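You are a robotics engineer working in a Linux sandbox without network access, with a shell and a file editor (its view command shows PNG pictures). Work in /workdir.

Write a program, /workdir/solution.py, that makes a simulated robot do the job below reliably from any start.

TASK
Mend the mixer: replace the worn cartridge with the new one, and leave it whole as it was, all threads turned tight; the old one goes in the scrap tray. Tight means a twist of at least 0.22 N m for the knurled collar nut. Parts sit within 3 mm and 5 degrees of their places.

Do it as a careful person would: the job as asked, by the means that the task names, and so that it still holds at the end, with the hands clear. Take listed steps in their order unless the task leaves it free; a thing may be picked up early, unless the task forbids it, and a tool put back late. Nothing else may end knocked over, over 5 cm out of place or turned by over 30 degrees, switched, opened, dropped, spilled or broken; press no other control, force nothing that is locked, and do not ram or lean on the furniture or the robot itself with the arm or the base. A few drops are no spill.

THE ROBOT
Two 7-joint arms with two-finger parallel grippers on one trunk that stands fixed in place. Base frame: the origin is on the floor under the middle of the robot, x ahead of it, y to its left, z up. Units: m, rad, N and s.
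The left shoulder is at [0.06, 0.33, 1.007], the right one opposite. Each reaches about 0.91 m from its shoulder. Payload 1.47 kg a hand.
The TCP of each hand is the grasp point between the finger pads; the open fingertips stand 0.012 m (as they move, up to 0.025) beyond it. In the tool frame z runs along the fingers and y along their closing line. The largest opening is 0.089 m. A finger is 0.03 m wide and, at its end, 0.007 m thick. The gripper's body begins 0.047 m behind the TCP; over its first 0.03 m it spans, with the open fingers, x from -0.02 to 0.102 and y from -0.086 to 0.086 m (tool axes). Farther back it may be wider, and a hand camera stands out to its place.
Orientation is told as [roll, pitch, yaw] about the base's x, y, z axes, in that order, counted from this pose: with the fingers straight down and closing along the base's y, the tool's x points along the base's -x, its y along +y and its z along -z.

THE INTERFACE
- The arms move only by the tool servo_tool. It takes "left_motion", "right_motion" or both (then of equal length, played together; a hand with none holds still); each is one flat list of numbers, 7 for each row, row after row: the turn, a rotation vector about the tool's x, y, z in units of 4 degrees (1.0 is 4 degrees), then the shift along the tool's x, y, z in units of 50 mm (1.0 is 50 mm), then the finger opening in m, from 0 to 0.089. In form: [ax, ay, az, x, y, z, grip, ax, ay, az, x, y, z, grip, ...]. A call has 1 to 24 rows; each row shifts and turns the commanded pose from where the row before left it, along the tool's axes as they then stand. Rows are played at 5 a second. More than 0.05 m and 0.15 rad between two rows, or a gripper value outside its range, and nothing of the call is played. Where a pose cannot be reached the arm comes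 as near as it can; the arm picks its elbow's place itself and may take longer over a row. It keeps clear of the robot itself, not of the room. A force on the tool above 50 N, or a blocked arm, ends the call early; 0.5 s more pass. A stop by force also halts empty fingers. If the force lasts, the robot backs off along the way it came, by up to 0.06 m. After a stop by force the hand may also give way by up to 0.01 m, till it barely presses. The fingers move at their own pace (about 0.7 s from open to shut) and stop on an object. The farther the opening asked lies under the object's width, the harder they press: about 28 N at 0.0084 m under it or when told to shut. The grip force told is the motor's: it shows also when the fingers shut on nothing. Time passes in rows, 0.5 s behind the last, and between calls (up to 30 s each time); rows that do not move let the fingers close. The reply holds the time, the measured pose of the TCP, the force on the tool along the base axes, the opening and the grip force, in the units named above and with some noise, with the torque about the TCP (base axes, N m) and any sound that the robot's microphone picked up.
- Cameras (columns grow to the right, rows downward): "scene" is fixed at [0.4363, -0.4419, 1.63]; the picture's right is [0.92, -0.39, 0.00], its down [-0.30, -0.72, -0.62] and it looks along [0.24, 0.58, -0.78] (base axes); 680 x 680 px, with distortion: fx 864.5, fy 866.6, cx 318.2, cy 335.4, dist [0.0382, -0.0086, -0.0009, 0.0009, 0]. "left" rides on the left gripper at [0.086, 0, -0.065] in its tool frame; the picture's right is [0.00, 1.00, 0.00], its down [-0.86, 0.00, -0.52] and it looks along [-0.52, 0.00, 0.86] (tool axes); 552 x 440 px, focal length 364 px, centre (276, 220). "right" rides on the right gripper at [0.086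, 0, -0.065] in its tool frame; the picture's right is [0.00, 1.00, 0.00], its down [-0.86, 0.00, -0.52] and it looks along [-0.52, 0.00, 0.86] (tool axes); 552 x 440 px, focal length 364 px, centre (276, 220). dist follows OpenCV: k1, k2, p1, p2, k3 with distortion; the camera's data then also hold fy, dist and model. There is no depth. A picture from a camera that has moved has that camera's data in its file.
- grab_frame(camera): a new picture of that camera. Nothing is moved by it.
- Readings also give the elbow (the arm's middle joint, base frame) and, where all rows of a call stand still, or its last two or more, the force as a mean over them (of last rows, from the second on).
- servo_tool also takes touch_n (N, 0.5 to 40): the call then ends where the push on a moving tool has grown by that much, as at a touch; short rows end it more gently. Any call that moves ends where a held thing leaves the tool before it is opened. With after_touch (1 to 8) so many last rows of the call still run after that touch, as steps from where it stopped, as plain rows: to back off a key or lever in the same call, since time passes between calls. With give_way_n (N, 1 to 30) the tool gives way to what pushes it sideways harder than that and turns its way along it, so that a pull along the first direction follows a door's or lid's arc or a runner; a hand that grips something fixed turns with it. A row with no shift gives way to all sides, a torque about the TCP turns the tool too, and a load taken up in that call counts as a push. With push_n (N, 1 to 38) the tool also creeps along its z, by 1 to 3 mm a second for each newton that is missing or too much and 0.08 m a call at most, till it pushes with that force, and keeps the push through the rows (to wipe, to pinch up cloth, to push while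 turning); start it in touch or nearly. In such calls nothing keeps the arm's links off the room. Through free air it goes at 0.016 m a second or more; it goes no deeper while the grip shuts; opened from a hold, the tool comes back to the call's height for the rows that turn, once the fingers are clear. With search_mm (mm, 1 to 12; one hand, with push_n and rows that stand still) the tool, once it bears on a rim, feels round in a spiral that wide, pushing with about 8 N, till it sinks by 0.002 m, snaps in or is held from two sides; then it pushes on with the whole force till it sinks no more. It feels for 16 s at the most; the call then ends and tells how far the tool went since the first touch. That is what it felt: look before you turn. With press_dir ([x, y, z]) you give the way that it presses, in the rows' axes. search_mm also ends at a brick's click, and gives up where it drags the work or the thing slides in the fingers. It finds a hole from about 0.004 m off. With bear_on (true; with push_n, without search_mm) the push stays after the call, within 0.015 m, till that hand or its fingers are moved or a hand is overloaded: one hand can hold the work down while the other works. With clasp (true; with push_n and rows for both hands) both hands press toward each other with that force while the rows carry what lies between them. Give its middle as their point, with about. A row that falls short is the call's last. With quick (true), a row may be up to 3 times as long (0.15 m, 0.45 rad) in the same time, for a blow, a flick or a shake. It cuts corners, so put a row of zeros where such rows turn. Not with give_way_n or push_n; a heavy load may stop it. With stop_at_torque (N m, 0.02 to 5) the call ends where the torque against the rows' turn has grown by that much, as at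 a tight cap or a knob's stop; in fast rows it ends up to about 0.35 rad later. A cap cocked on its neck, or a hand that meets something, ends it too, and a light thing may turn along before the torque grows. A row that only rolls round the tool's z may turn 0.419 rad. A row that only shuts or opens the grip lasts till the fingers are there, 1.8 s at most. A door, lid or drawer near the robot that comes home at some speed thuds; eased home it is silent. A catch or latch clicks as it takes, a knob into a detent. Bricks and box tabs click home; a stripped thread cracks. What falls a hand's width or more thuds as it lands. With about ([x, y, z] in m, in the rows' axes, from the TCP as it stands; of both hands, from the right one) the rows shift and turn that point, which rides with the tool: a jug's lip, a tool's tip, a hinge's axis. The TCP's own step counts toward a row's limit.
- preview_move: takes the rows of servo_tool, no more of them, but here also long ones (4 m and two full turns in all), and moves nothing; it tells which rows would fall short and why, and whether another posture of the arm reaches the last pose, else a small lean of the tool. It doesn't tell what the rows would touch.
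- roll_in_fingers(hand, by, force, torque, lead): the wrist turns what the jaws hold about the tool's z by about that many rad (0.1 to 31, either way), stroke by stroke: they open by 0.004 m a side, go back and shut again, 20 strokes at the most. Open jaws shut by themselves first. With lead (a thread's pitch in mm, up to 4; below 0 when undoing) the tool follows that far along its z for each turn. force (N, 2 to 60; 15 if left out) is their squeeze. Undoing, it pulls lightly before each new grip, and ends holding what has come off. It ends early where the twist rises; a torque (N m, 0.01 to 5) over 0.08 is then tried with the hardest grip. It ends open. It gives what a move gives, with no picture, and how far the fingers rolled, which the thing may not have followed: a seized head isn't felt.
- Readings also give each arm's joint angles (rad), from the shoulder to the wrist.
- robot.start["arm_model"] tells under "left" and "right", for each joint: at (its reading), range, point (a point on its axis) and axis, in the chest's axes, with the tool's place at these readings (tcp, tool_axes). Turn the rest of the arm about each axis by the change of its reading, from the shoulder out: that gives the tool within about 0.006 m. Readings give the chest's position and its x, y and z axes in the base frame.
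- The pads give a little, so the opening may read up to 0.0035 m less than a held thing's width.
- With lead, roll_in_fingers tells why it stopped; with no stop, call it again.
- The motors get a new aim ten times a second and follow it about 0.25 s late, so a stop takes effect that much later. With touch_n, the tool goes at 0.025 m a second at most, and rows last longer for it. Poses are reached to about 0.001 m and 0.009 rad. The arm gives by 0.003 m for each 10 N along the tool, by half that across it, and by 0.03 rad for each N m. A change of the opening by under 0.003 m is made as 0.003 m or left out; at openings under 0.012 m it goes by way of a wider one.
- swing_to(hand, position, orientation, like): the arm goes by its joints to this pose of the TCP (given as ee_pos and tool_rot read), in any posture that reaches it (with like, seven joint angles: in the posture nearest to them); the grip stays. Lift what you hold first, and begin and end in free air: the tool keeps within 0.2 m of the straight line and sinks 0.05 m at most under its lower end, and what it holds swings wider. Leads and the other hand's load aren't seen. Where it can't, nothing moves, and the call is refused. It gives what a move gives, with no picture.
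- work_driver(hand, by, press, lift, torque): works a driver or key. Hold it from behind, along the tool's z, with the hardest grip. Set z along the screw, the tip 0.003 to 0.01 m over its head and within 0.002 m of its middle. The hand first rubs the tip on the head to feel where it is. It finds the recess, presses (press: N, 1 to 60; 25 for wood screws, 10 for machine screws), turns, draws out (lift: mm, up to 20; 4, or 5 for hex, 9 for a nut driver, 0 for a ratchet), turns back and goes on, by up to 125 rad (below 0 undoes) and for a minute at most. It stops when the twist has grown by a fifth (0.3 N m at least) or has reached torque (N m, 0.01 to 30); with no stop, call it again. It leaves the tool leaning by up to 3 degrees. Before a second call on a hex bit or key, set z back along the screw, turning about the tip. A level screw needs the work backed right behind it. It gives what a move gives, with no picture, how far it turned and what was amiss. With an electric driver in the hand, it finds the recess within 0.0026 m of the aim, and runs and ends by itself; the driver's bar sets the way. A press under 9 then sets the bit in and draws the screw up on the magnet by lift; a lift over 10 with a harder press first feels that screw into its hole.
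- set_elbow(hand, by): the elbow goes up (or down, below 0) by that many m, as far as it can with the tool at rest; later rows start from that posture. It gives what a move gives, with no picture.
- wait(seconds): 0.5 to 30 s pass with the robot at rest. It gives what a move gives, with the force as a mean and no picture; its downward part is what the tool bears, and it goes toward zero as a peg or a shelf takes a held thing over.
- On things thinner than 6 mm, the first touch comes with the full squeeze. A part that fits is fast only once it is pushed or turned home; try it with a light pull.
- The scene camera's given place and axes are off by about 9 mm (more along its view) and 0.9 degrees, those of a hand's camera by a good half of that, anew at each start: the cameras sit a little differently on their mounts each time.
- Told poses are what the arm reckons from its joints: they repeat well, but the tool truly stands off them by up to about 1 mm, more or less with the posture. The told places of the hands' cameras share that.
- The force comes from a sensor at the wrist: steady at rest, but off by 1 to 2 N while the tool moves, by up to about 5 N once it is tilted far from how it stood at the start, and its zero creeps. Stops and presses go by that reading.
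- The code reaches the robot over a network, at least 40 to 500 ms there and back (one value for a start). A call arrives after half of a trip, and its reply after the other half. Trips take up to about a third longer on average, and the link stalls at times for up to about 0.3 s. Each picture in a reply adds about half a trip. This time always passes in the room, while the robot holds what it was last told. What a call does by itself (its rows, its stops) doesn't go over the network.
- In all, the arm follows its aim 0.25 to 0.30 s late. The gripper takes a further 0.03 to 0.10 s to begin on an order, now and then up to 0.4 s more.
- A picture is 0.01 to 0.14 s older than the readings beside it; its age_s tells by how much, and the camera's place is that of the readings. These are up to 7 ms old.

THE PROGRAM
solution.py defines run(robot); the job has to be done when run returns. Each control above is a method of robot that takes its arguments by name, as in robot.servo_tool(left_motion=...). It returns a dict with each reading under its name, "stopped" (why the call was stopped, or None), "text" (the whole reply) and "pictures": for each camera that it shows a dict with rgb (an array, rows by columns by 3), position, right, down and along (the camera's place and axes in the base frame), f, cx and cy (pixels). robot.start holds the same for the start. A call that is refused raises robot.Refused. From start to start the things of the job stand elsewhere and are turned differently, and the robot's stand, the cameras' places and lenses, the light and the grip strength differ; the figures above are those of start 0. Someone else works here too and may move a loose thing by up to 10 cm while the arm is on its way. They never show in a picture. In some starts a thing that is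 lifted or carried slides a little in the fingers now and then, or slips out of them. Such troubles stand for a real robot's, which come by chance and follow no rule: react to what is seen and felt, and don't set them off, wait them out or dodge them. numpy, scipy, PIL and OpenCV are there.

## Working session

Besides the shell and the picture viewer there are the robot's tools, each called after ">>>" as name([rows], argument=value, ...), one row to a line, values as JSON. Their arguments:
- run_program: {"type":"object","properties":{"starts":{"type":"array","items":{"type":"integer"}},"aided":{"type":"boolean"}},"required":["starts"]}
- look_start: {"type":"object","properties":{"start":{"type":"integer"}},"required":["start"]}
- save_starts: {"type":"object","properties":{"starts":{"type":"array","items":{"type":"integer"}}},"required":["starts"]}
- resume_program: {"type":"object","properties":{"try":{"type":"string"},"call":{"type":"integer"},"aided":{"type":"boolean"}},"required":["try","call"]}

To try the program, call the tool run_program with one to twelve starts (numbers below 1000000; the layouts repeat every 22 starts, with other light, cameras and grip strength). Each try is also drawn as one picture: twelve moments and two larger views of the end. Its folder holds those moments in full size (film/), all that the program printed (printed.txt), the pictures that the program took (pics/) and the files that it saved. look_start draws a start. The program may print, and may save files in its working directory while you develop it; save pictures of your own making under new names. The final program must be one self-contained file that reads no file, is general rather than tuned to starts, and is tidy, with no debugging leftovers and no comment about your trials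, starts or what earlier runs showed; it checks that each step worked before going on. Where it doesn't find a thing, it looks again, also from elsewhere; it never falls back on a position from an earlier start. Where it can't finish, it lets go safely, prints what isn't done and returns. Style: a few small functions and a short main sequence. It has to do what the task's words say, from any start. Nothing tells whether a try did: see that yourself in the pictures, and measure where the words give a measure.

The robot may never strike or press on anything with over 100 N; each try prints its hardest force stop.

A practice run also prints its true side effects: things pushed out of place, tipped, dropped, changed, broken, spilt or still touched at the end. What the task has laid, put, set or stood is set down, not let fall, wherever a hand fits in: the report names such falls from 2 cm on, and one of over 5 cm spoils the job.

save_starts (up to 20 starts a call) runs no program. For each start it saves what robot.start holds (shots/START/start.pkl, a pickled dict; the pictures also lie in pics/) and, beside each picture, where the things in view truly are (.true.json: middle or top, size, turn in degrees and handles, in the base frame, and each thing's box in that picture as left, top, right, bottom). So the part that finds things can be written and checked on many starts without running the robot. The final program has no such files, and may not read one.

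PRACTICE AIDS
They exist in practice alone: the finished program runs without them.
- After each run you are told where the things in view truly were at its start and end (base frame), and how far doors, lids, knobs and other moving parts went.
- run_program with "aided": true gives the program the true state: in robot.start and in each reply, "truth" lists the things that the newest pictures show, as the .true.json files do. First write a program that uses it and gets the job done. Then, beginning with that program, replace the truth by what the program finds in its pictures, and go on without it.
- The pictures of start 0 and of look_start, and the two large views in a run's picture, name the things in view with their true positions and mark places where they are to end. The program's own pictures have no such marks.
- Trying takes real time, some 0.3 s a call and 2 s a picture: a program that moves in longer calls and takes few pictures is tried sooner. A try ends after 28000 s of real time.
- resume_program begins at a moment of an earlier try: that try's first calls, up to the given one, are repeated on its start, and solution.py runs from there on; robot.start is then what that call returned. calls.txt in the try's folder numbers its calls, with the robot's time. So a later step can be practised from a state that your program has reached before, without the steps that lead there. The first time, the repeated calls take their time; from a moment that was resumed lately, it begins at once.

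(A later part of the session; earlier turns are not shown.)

```bash
cd /workdir; dev/drops 030 | grep -v '^$' | cut -c1-260
```

```text
== 030_start71
106 lever, False row 8 [0.67 0.19 0.89] !s -> lever [0.572, 0.274, 0.762] y49 t0 cpu2.1
237 collar nut, False row 16 [0.63 0.35 0.87] !s -> collar [0.635, 0.304, 0.769] y-161 t13 0.7]
491 collar nut, True row 12 [0.67 0.14 0.96] !s -> collar [0.667, 0.242, 0.764] y106 t180 0.58] STOP
812 lever, True row 21 [0.65 0.12 0.97] !s -> lever [0.556, 0.138, 0.755] y-72 t24 cpu32.3
== 030_start74
103 lever, False row 16 [0.66 0.45 0.87] !s -> lever [0.629, 0.388, 0.782] y-74 t0 cpu3.0
239 collar nut, False row 15 [0.64 0.44 0.87] !s -> worn true [0.753, -0.064, 0.793] y-30 0.46]
640 collar nut, True row 17 [0.69 0.19 0.99] !s -> collar [0.559, 0.126, 0.752] y-19 t180 0.54] STOP
945 lever, True row 1 [0.65 0.34 0.82] !s -> lever [0.612, 0.376, 0.763] y-66 t34 cpu50.1
== 030_start75
 !he lever cannot be brought to its place as it is h !he lever cannot be brought to its place as it is h !he lever cannot be brought to its place as it is h !he lever cannot be brought to its place as it is h !the lever cannot be brought to its place as it is 
== 030_start76
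 !the lever cannot be brought to its place as it is  !the lever cannot be brought to its place as it is  !the lever cannot be brought to its place as it is  !the lever cannot be brought to its place as it is  !the lever cannot be brought to its place as it is 
== 030_start77
101 lever, False row 9 [0.67 0.2 0.87] !s -> lever [0.629, 0.269, 0.767] y63 t177 cpu2.7
221 collar nut, False row 2 [0.67 0.14 0.95] !s -> collar [0.693, 0.197, 0.77] y-147 t162 cpu2.1 STOP
498 collar nut, True row 21 [0.67 0.12 0.98] !s -> collar [0.668, 0.15, 0.802] y-33 t0 0.55] STOP
805 lever, True row 15 [0.67 0.18 0.89] !s -> lever [0.499, 0.163, 0.758] y69 t89 cpu96.0 ! the lever does not come to rest there !N STOP ! the lever does not go in ! the lever does not lift off
== 030_start78
99 lever, False row 7 [0.67 0.19 0.89] !s -> lever [0.632, 0.259, 0.767] y73 t177 cpu4.0
231 collar nut, False row 4 [0.66 0.16 0.92] !s -> collar [0.669, 0.136, 0.802] y-165 t0 0.69]
451 collar nut, True row 5 [0.67 0.11 0.99] !s -> collar [0.671, 0.131, 0.802] y-165 t0 0.66] !the fingers met something on their way to the coll !the fingers met something on their way to the coll STOP STOP
846 lever, True row 2 [0.65 0.38 0.82] !s -> lever [0.598, 0.432, 0.762] y-34 t0 cpu2.3
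```

```bash
cd /workdir; ls; wc -l src/*; cat dev/build; cat dev/lg; cat dev/drop.py; cat dev/hook.py
```

```text
dev
pics
runs
shots
solution.py
src
src_v1
start0
  125 src/a_geometry.py
  176 src/b_shapes.py
  214 src/c_vision.py
  155 src/d_scene.py
  218 src/e_arm.py
  372 src/f_skills.py
  318 src/g_job.py
 1578 total
#!/bin/bash
cd /workdir; cat src/[a-g]_*.py > solution.py; [ "$1" != final ] && cat dev/hook.py $1 >> solution.py; python3 -c "import ast;ast.parse(open('solution.py').read())"; wc -l solution.py
#!/bin/bash
d=$(ls -d /workdir/runs/* | tail -1); [ -n "$1" ] && d=$(ls -d /workdir/runs/*$1 | tail -1)
sed 's/  */ /g; s/STOP stopped in/STOP/' $d/log.txt | cut -c1-${2:-250}

import random as _rd, os as _os
_DROPPED = {}
_WHICH = ('lever', 'collar nut')
_order = Arm.order
def _order2(self, control, **a):
    key = self.side + '_motion'
    fr = [f.name for f in _tb.extract_stack()]
    if control == 'servo_tool' and self.hold and 'hover' in fr and 'travel' in fr:
        tag = (self.hold.part.name, 'insert' in fr)
        rows = np.array(a[key]).reshape(-1, 7)
        if tag not in _DROPPED and (_WHICH is None or tag[0] in _WHICH) and len(rows) > 3:
            _DROPPED[tag] = 1
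            rng = _rd.Random(hash((round(float(self.bench.tap[0, 3]), 6), len(_DROPPED))))
            k = rng.randrange(0, min(len(rows), 22))
            rows = rows[:k + 3]; rows[k:, 6] = min(self.hold.width + 0.01, 0.089)
            _order(self, control, **{key: rows.ravel().tolist()})
            _log('DROP', tag, f'row {k}', self.T[:3, 3].round(2))
            self.rest(3)
            return _order(self, control, **{key: [0] * 7})
    return _order(self, control, **a)
Arm.order = _order2
_wrap('next_stop', lambda r, a, p, g: 'direct' if r is g else f'stop {len(r)}')

# ---- development logging
import pickle as _pk, time as _tm, functools as _ft, traceback as _tb, builtins as _bi
np.set_printoptions(precision=4, suppress=True, linewidth=220)
_F = open('log.txt', 'w'); _TR = {}; _S = []; _ST = {'t': 0, 'depth': 0, 'robot': None, 'bench': None}
_KEY = {'lever': 'tap lever', 'collar nut': 'knurled collar nut', 'new cartridge': 'new cartridge', 'worn cartridge': 'worn cartridge', 'scrap tray': 'scrap tray'}
def _log(*a): _bi.print(f"{_ST['t']:.0f}", *a, file=_F, flush=True)
def print(*a):
    _log('!!', *a)
    if 'not done' in str(a[0]): _bi.print(' '.join(map(str, a))[:50])
def _err(part, T):
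    t = _TR.get(_KEY[part.name])
    if not t: return f'{apply(T, part.middle).round(3)} tilt {np.degrees(tilt(T)):.0f}'
    return f"{part.name[:6]} true {t['centre']} y{t['yaw']:.0f} t{t['tilt']} err {((apply(T, part.middle) - t['centre']) * 1000).round(1)} y{np.degrees(bearing(T[:3, 0])) - 90:.0f} t{np.degrees(tilt(T)):.0f}"
_read = Arm.read
def _read2(self, reply):
    _read(self, reply); _ST['t'] = reply['t']; _ST['bench'] = self.bench; self.reply = reply
    for t in reply.get('truth') or []: _TR[t['name']] = t
    odd = [f'{k}: {v}'[:170] for k, v in reply.items() if any(w in k for w in ('sound', 'out of reach', 'heard')) and v != 'row 1']
    if reply.get('stopped') and not any(w in reply['stopped'] for w in ('force on the tool changed', 'torque grew', 'it sank')): odd.append(reply['stopped'][:150])
    if odd: _log('   ~', *odd, reply[self.side + '_joint angles'] if 'heard' not in reply else '')
Arm.read = _read2
def _look(self):
    self.rest(1)
    r = self.robot.grab_frame(camera=self.side); p = r['pictures'][self.side]
    for t in r.get('truth') or []: _TR[t['name']] = t
    b = self.bench
    _S.append(dict(p, tcp=self.T[:3, 3], R=self.T[:3, :3], gap=self.gap, side=self.side, truth=list(_TR.values()), t=_ST['t'], mount=self.mount, tag=_tb.extract_stack()[-2].name + ':' + _tb.extract_stack()[-3].name,
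                   tap=b.tap, places={k.name: v for k, v in b.places.items()}, hold=self.hold and (self.hold.part.name, self.hold.pose, self.hold.width)))
    return View(p, self.mount, [(fingers(self.gap), self.T)])
Arm.look = _look
def _hand(a): return f"{a.side[0]} p{a.T[:3,3]} lean{np.degrees(np.arccos(-np.clip(a.T[2,2],-1,1))):.0f} roll{a.roll:.2f}/{posture(a.shoulder,a.T)[1]:.2f} g{a.gap:.4f}"
def _wrap(name, after):
    if name not in globals(): return
    f = globals()[name]
    @_ft.wraps(f)
    def g(*a, **k):
        c0 = _tm.process_time(); r = f(*a, **k)
        _log(f'{name}[{len(_S) - 1}]', after(r, *a), f'cpu{_tm.process_time() - c0:.1f}' if _tm.process_time() - c0 > 2 else '')
        return r
    globals()[name] = g
_wrap('survey', lambda r, a: f"tap {a.bench.tap[:3,3]} {np.degrees(bearing(a.bench.tap[:3,0])):.1f} mount {(a.mount*1000).round(1)} {[p.name for p in a.bench.places]}")
_wrap('locate', lambda r, a, p, *_: _err(p, a.bench.places[p]) + f" sup {[round(float(agreement(p.shape, a.bench.places[p], v, a.bench.blockers(p))), 2) for v in r]}")
_wrap('inspect', lambda r, a: _err(a.hold.part, r) + f" in hand {(1000*apply(a.hold.pose, a.hold.part.middle)).round(1)} sup {agreement(a.hold.part.shape, r, View(_S[-1], a.mount, [(fingers(a.gap), a.T)]), a.bench.blockers()):.2f}")
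_wrap('take', lambda r, a, p, *_: _hand(a))
_wrap('release', lambda r, a, *_: _hand(a))
_wrap('grip_nut', lambda r, a, *_: f"tap {a.bench.tap[:2,3]} " + str([_TR.get('knurled collar nut', {}).get(k) for k in ('centre', 'yaw', 'tilt')]))
_wrap('tighten', lambda r, a: f"{r} " + str([_TR.get('knurled collar nut', {}).get(k) for k in ('centre', 'yaw', 'tilt')]))
_wrap('measure', lambda r, a, p, *_: f"{np.round(r, 4)} " + _err(p, a.bench.places[p]))
_wrap('press_home', lambda r, a: str([_TR.get('tap lever', {}).get(k) for k in ('centre', 'yaw', 'tilt')]))
_wrap('touch_top', lambda r, a, e, g: f'{e} {r*1000:.1f} tapz {a.bench.tap[2,3]:.4f} abs {(r+a.bench.tap[2,3]-0.74)*1000:.1f}')
_wrap('key_in', lambda r, a: str([_TR.get('new cartridge', {}).get(k) for k in ('centre', 'yaw', 'tilt')]))
_rest = Arm.rest
def _rest2(self, rows=3, **o):
    t = _ST['t']; r = _rest(self, rows, **o)
    if 'search_mm' in o: _log('   search', f"{_ST['t']-t:.0f}s", self.reply.get('the left tool went since the first touch'), (self.reply['stopped'] or '')[28:80])
    return r
Arm.rest = _rest2
_run = run
def run(robot):
    try: _run(robot)
    except Exception:
        _log(*[f"{f.name}:{f.lineno}" for f in _tb.extract_tb(__import__("sys").exc_info()[2]) if f.name != "g"], _tb.format_exc().splitlines()[-1]); _bi.print(_tb.format_exc().splitlines()[-1])
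    finally:
        _log('END cpu', round(_tm.process_time())); _pk.dump(({}, _S), open('shots.pkl', 'wb'))
_travel = Arm.travel
def _travel2(self, goal):
    q = self.joints; _travel(self, goal)
    if _VERBOSE > 1: _log('   q', self.side[0], self.joints.round(2), 'ease', round(float(posture(self.shoulder, self.T)[0]), 2))
Arm.travel = _travel2
_VERBOSE = 1
```

```bash
cd /workdir; cat src/a_geometry.py src/b_shapes.py
```

```text
import contextlib
import functools
import itertools
from collections import namedtuple

import cv2
import numpy as np
from scipy.optimize import least_squares
from scipy.spatial import ConvexHull
from scipy.spatial.transform import Rotation

X, Y, UP = np.eye(3)
FAINT, LIKELY, SEEN, SURE = 0.11, 0.15, 0.22, 0.33
BOTH_RIMS, LOW_RIM, TOP_RIM, NO_RIM = (True, True), (True, False), (False, True), (False, False)


# ---------------------------------------------------------------- geometry

def unit(v):
    return v / np.maximum(np.linalg.norm(v, axis=-1, keepdims=True), 1e-12)


def wrap(angle):
    return (angle + np.pi) % (2 * np.pi) - np.pi


def turn(rotvec):
    return Rotation.from_rotvec(rotvec).as_matrix()


def rotvec(R):
    return Rotation.from_matrix(R).as_rotvec()


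def pose(place=(0, 0, 0), R=np.eye(3)):
    T = np.eye(4)
    T[:3, :3], T[:3, 3] = R, place
    return T


def yawed(angle):
    return pose(R=turn(UP * angle))


def apply(T, points):
    return np.asarray(points) @ T[:3, :3].T + T[:3, 3]


def inverse(T):
    return pose(-T[:3, 3] @ T[:3, :3], T[:3, :3].T)


def bearing(v):
    return np.arctan2(v[..., 1], v[..., 0])


def tilt(T):
    return np.arccos(np.clip(T[2, 2], -1, 1))


def circle(count):
    return np.arange(count) * 2 * np.pi / count


def along(a, b, step):
    """Points on the line from a to b, each followed by the line's direction."""
    n = int(np.clip(np.linalg.norm(b - a) / step, 1, 24))
    return np.c_[a + np.outer((np.arange(n) + 0.5) / n, b - a), np.tile(unit(b - a), (n, 1))]


class Solid:
    """A convex body between two polygons. It serves to find edges, to hide them and as an obstacle."""

    def __init__(self, low, high, rims=BOTH_RIMS, is_round=False, frame=np.eye(4)):
        self.low, self.high, self.is_round, self.frame = low, high, is_round, frame
        self.corners = apply(frame, np.r_[low, high])
        self.planes = np.unique(ConvexHull(self.corners).equations.round(6), axis=0)
        lines = [(a, b) for rim, shows in zip((low, high), rims) if shows for a, b in zip(rim, np.roll(rim, 1, 0))]
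        if not is_round:
            lines = [(a, b) for a, b in lines if np.linalg.norm(a - b) > 0.005] + list(zip(low, high) if all(rims) else [])
        self.creases = np.concatenate([along(a, b, 0.003) for a, b in lines] + [np.zeros((0, 6))])

    def edges(self, eye):
        """Points and directions of the creases and of the contour as seen from eye."""
        edges = [self.creases]
        if self.is_round:
            eye = apply(inverse(self.frame), eye)
            (r0, _, z0), (r1, _, z1) = self.low[0], self.high[0]
            cosine = (r0 + (r1 - r0) * (eye[2] - z0) / (z1 - z0)) / max(np.hypot(*eye[:2]), 1e-9)
            for side in (-1, 1) if abs(cosine) < 1 and z1 - z0 > 0.002 else ():
                angle = bearing(eye) + side * np.arccos(cosine)
                out = np.array([np.cos(angle), np.sin(angle), 0])
                edges.append(along(r0 * out + z0 * UP, r1 * out + z1 * UP, 0.0025))
        edges = np.concatenate(edges)
        return np.c_[apply(self.frame, edges[:, :3]), edges[:, 3:] @ self.frame[:3, :3].T]

    def hides(self, points, eye):
        normals, offsets = self.planes[:, :3], self.planes[:, 3] + 0.0002
        rate = (eye - points) @ normals.T
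        meets = -(points @ normals.T + offsets) / np.where(np.abs(rate) < 1e-12, 1e-12, rate)
        return np.where(rate < 0, meets, 0).max(1).clip(0) < np.where(rate >= 0, meets, 1).min(1)

    def distance(self, points):
        if self.is_round:
            p = apply(inverse(self.frame), points)
            (r0, _, z0), (r1, _, z1) = self.low[0], self.high[0]
            gaps = np.stack([np.hypot(p[..., 0], p[..., 1]) - max(r0, r1), np.maximum(z0 - p[..., 2], p[..., 2] - z1)], -1)
            return np.linalg.norm(gaps.clip(0), axis=-1) + gaps.max(-1).clip(None, 0)
        return (points @ self.planes[:, :3].T + self.planes[:, 3]).max(-1)


def barrel(radius, z0, z1, top_radius=None, rims=BOTH_RIMS, frame=np.eye(4)):
    ring = np.c_[np.cos(circle(28)), np.sin(circle(28)), np.zeros(28)]
    return Solid(radius * ring + z0 * UP, (top_radius or radius) * ring + z1 * UP, rims, True, frame)


def ring(radius, z):
    """A circular edge on a face or round a barrel."""
    return barrel(radius, z - 0.0001, z + 0.0001, rims=TOP_RIM)


def block(x0, x1, y0, y1, z0, z1, rims=BOTH_RIMS, frame=np.eye(4)):
    base = np.array([[x0, y0, 0], [x1, y0, 0], [x1, y1, 0], [x0, y1, 0]])
    return Solid(base + z0 * UP, base + z1 * UP, rims, frame=frame)


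def rod(a, b, radius):
    way = unit(np.subtract(b, a))
    side = unit(np.cross(way, [0.3, 0.4, 0.5]))
    frame = pose(a, np.c_[side, np.cross(way, side), way])
    return barrel(radius, 0, np.linalg.norm(np.subtract(b, a)), rims=NO_RIM, frame=frame)


def distance(bodies, points):
    """Distance from each point to the nearest of the bodies, which are (shape, pose) pairs."""
    least = np.full(points.shape[:-1], np.inf)
    for shape, T in bodies:
        local = apply(inverse(T), points)
        corners = np.concatenate([solid.corners for solid in shape])
        near = np.all((local > corners.min(0) - 0.12) & (local < corners.max(0) + 0.12), axis=-1)
        if near.any():
            least[near] = np.min([least[near]] + [solid.distance(local[near]) for solid in shape], axis=0)
    return least


# ---------------------------------------------------------------- the hand

WIDE_OPEN, SPARE, TIPS = 0.089, 0.014, 48
CAMERA_AT, CAMERA_ALONG = np.array([0.086, 0, -0.065]), np.array([-0.517, 0, 0.856])


def hand_axes(heading, lean=0.0):
    """Fingers down and the camera toward heading; lean swings the fingers to the camera's side."""
    return turn(UP * heading) @ turn(-Y * lean) @ np.diag([1.0, -1.0, -1.0])


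def tip_reach(gap):
    """How far the fingertips stand beyond the TCP at this opening."""
    return np.interp(gap, [0.024, 0.035, 0.05, 0.07, 0.089], [0.025, 0.0244, 0.0229, 0.0186, 0.012])


def fingers(gap):
    """The two fingers in the tool frame, as far as they hide things from the camera."""
    def section(z, thick, side):
        return np.array([[x, side * (gap / 2 + y), z] for x, y in [(-0.016, 0), (0.016, 0), (0.016, thick), (-0.016, thick)]])
    return [Solid(section(tip_reach(gap) - 0.06, 0.028, side), section(tip_reach(gap), 0.008, side)) for side in (-1, 1)]


@functools.lru_cache
def hand_balls(gap):
    """Balls (x, y, z, radius) in the tool frame for the fingers (the first TIPS), the gripper and the wrist."""
    balls = [(x, side * (gap / 2 + y), tip_reach(gap) - back, 0) for x in (-0.015, 0, 0.015) for side in (-1, 1)
             for back, thick in [(0, 0.007), (0.012, 0.008), (0.025, 0.015), (0.042, 0.028)] for y in (0, thick)]
    balls += [(0, y, -0.062, 0.02) for y in np.linspace(-1, 1, 5) * (gap / 2 + 0.024)]
    balls += [(x, y, -0.067, 0.02) for x in (0.04, 0.082) for y in (-0.035, 0, 0.035)]
    balls += [(0.07, 0, -0.11, 0.035), (0, -0.02, -0.115, 0.045), (0, 0.02, -0.115, 0.045),
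              (0, 0, -0.17, 0.052), (0, 0, -0.23, 0.06), (0, 0, -0.29, 0.06)]
    return np.array(balls)


# ---------------------------------------------------------------- the things of the job

Grasp = namedtuple('Grasp', 'pose width cost')


def grasps(lowest, width, spins, most_lean=np.pi / 2, cost=0.0, frame=np.eye(4)):
    """Hand poses that close across a part's z axis, the fingers' lowest corner at the height lowest."""
    found = []
    leans = [lean for lean in np.linspace(-np.pi / 2, np.pi / 2, 17) if abs(lean) <= most_lean + 1e-6]
    for spin, lean in itertools.product(spins, leans):
        R, side = hand_axes(spin, lean), 1 if lean >= 0 else -1
        behind_axis = np.interp(abs(lean), [0, 0.3, 0.8, np.pi / 2], [0.015, 0.008, 0, -0.01])
        corner = lowest * UP - side * behind_axis * turn(UP * spin)[:, 0]
        tcp = corner + side * 0.015 * R[:, 0] - tip_reach(width) * R[:, 2]
        found.append(Grasp(frame @ pose(tcp, R), width, cost))
    return found


def corner_grasps(height, width, frame=np.eye(4)):
    """Slanting hand poses in which only a corner of the pads reaches past a part's z axis, at this height."""
    found = []
    for spin, lean, side in itertools.product(circle(36), np.radians([35, 45, 55, 65]), (-1, 1)):
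        R = hand_axes(spin, side * lean)
        corner = height * UP + side * 0.008 * turn(UP * spin)[:, 0]
        found.append(Grasp(frame @ pose(corner - side * 0.015 * R[:, 0] - tip_reach(width) * R[:, 2], R), width, 0.5))
    return found


def end_grasps(length):
    """Hand poses that close on the two ends of a part that lies on its side."""
    hand = pose([0.006 - tip_reach(length), 0, length / 2], np.c_[Y, UP, X])
    return [Grasp(yawed(spin) @ hand, length, 0.8) for spin in circle(24)]


def upended(height):
    """The frame of a part of this height that stands on its head."""
    return pose(UP * height, turn(X * np.pi))


class Part:
    """A loose thing: its shape, its colour, and the ways it can rest and be held. Its origin lies on its axis
    at its lower end. On the mixer, that end has its seat and is clear of the rest at these heights over the table;
    it can be let go at let_go_at over its seat, and is in below in_at."""

    def __init__(self, name, shape, colour, rests, holds=(), seat=None, clear_at=None, let_go_at=0.0, in_at=0.0,
                 spins=circle(24), pieces=None):
        self.name, self.shape, self.colour, self.spins, self.pieces = name, shape, colour, spins, pieces or [shape]
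        self.seat, self.clear_at, self.let_go_at, self.in_at = seat, clear_at, let_go_at, in_at
        self.corners = np.concatenate([solid.corners for solid in shape])
        self.middle = (self.corners.min(0) + self.corners.max(0)) / 2
        self.rests = [[self.resting(turn(UP * yaw) @ R) for yaw in yaws] for R, yaws in rests]
        self.grasps = [g for g in holds if self.room_for(g) > 0.001]

    def resting(self, R):
        """The pose in which the part, so turned, lies on the plane z = 0 with its middle over the origin."""
        return pose([*-(R @ self.middle)[:2], -(self.corners @ R[2]).min()], R)

    def room_for(self, grasp):
        gap = grasp.width + 0.008
        pads = itertools.product(np.linspace(-0.015, 0.015, 7), np.outer([-1, 1], gap / 2 + np.array([0, 0.004, 0.012])).ravel(),
                                 tip_reach(grasp.width) - np.linspace(0, 0.05, 11), [0])
        balls = np.r_[hand_balls(gap), list(pads)]
        return (distance([(self.shape, inverse(grasp.pose))], balls[:, :3]) - balls[:, 3]).min()


def blue(r, g, b):
    """Like gold and red: how strongly pixels have the colour; from 1 on they clearly have it."""
    return (b - r) / (r + b + 0.04) / 0.3


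def gold(r, g, b):
    return (r - b) / (r + b + 0.04) / 0.5 * (g > 0.5 * r)


def red(r, g, b):
    return (r - b) / (r + b + 0.04) / 0.35 * (g < 0.45 * r)


# The mixer's frame lies on the table under its axis; the lever points along -x and the spout along -y.
BOARD_TOP, HOLDER_TOP, SLAB_TOP, RIM, STEM_TOP, PITCH = 0.012, 0.022, 0.0485, 0.146, 0.186, 0.0015
NUT_TOP, LEVER_TOP = 0.158, 0.194
NUT_WIDTH, BODY_WIDTH, NECK_WIDTH, STEM_WIDTH = 0.0506, 0.035, 0.025, 0.009
SLAB = block(-0.05, 0.05, -0.1, 0.1, BOARD_TOP, SLAB_TOP, TOP_RIM)
MIXER = [SLAB, barrel(0.024, SLAB_TOP, 0.132, rims=NO_RIM), barrel(0.021, 0.132, RIM, rims=TOP_RIM),
         rod((0, 0, 0.08), (0, -0.15, 0.124), 0.01), rod((0, -0.15, 0.124), (0, -0.178, 0.116), 0.01),
         rod((0, -0.173, 0.12), (0, -0.17, 0.088), 0.011)]
BOARD = [block(-0.065, 0.135, -0.29, 0.29, 0, BOARD_TOP, TOP_RIM), block(-0.035, 0.105, 0.216, 0.27, BOARD_TOP, HOLDER_TOP, TOP_RIM),
         block(-0.063, 0.063, -0.08, 0.08, BOARD_TOP, 0.026, NO_RIM), block(-0.02, 0.02, -0.113, 0.113, BOARD_TOP, 0.026, NO_RIM)]
TABLE = [block(-0.19, 0.6, -0.8, 0.8, -0.05, 0)]
LEAFLET = [block(0, 0.2, -0.8, 0.8, 0, 0.28, frame=pose(R=turn(0.25 * Y)))]

HUB = [barrel(0.024, 0, 0.032, rims=LOW_RIM), barrel(0.024, 0.032, 0.0355, 0.0212, TOP_RIM), ring(0.0145, 0)]
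ROOT = pose((-0.022, 0, 0.0292), turn(0.15 * Y))
HANDLE = [rod(apply(ROOT, [-0.003, y, 0]), apply(ROOT, [-0.071, y, 0]), 0.004) for y in (-0.0042, 0, 0.0042)]
CARTRIDGE = [barrel(0.0174, 0.004, 0.04), barrel(0.0123, 0.04, 0.0537), block(-0.0043, 0.0043, -0.0043, 0.0043, 0.0537, 0.074),
             ring(0.0175, 0.0083), ring(0.0175, 0.011),
             *(barrel(0.002, 0, 0.004, rims=NO_RIM, frame=pose((0, y, 0))) for y in (-0.009, 0.009))]
CARTRIDGE_RESTS = [(np.eye(3), circle(16)[:4]), (turn(Y * np.pi / 2), circle(32)), (turn(Y * 0.27), circle(12))]

LEVER = Part('lever', HUB + HANDLE + [block(-0.073, 0, -0.0055, 0.0055, -0.004, 0.004, frame=ROOT)], None,
             [(np.eye(3), circle(48)), (turn(X * np.pi) @ turn(Y * -0.07), circle(48))]
             + [(turn(X * side * np.pi / 2) @ turn(UP * side * 0.18), circle(48)) for side in (-1, 1)],
             [grasp._replace(cost=0.3 * abs(grasp.pose[0, 1])) for grasp in grasps(0.003, 0.048, circle(36), 1.2)]
             + grasps(0.008, 0.048, circle(36), 1.2, frame=upended(0.0355))
             + corner_grasps(0.011, 0.048) + corner_grasps(0.027, 0.048, upended(0.0355)) + end_grasps(0.0355),
             seat=0.159, clear_at=STEM_TOP + 0.008, let_go_at=0.001, in_at=0.007, spins=[0.0], pieces=[HUB, HANDLE])
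NUT = Part('collar nut', [barrel(0.0253, 0, 0.0195, rims=LOW_RIM), barrel(0.0253, 0.0195, 0.024, 0.0215, TOP_RIM),
                          ring(0.0133, 0.024), ring(0.0215, 0)],
           gold, [(np.eye(3), [0]), (turn(X * np.pi), [0]), (turn(Y * np.pi / 2), circle(24))],
           grasps(0.003, NUT_WIDTH, circle(36)) + grasps(0.004, NUT_WIDTH, circle(36), 1.2, frame=upended(0.024))
           + end_grasps(0.024),
           seat=0.132, clear_at=STEM_TOP + 0.008, let_go_at=0.007, in_at=0.016)
NEW = Part('new cartridge', CARTRIDGE, blue, CARTRIDGE_RESTS, grasps(0.025, BODY_WIDTH, circle(36)) + end_grasps(0.074),
           seat=0.112, clear_at=RIM + 0.008, let_go_at=0.012, in_at=0.022)
WORN = Part('worn cartridge', CARTRIDGE + [barrel(0.0155, 0.04, 0.043)], None, CARTRIDGE_RESTS,
            grasps(0.056, STEM_WIDTH, circle(4), 1.0, cost=0.3) + grasps(0.016, BODY_WIDTH, circle(36)) + end_grasps(0.074),
            seat=0.112, clear_at=RIM + 0.008)
TRAY = Part('scrap tray', [block(-0.049, 0.049, -0.049, 0.049, 0, 0.004, LOW_RIM)]
            + [block(0.051, 0.054, -0.046, 0.046, 0.004, 0.028, TOP_RIM, yawed(angle)) for angle in circle(4)],
            red, [(np.eye(3), circle(48)[:12])])
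```

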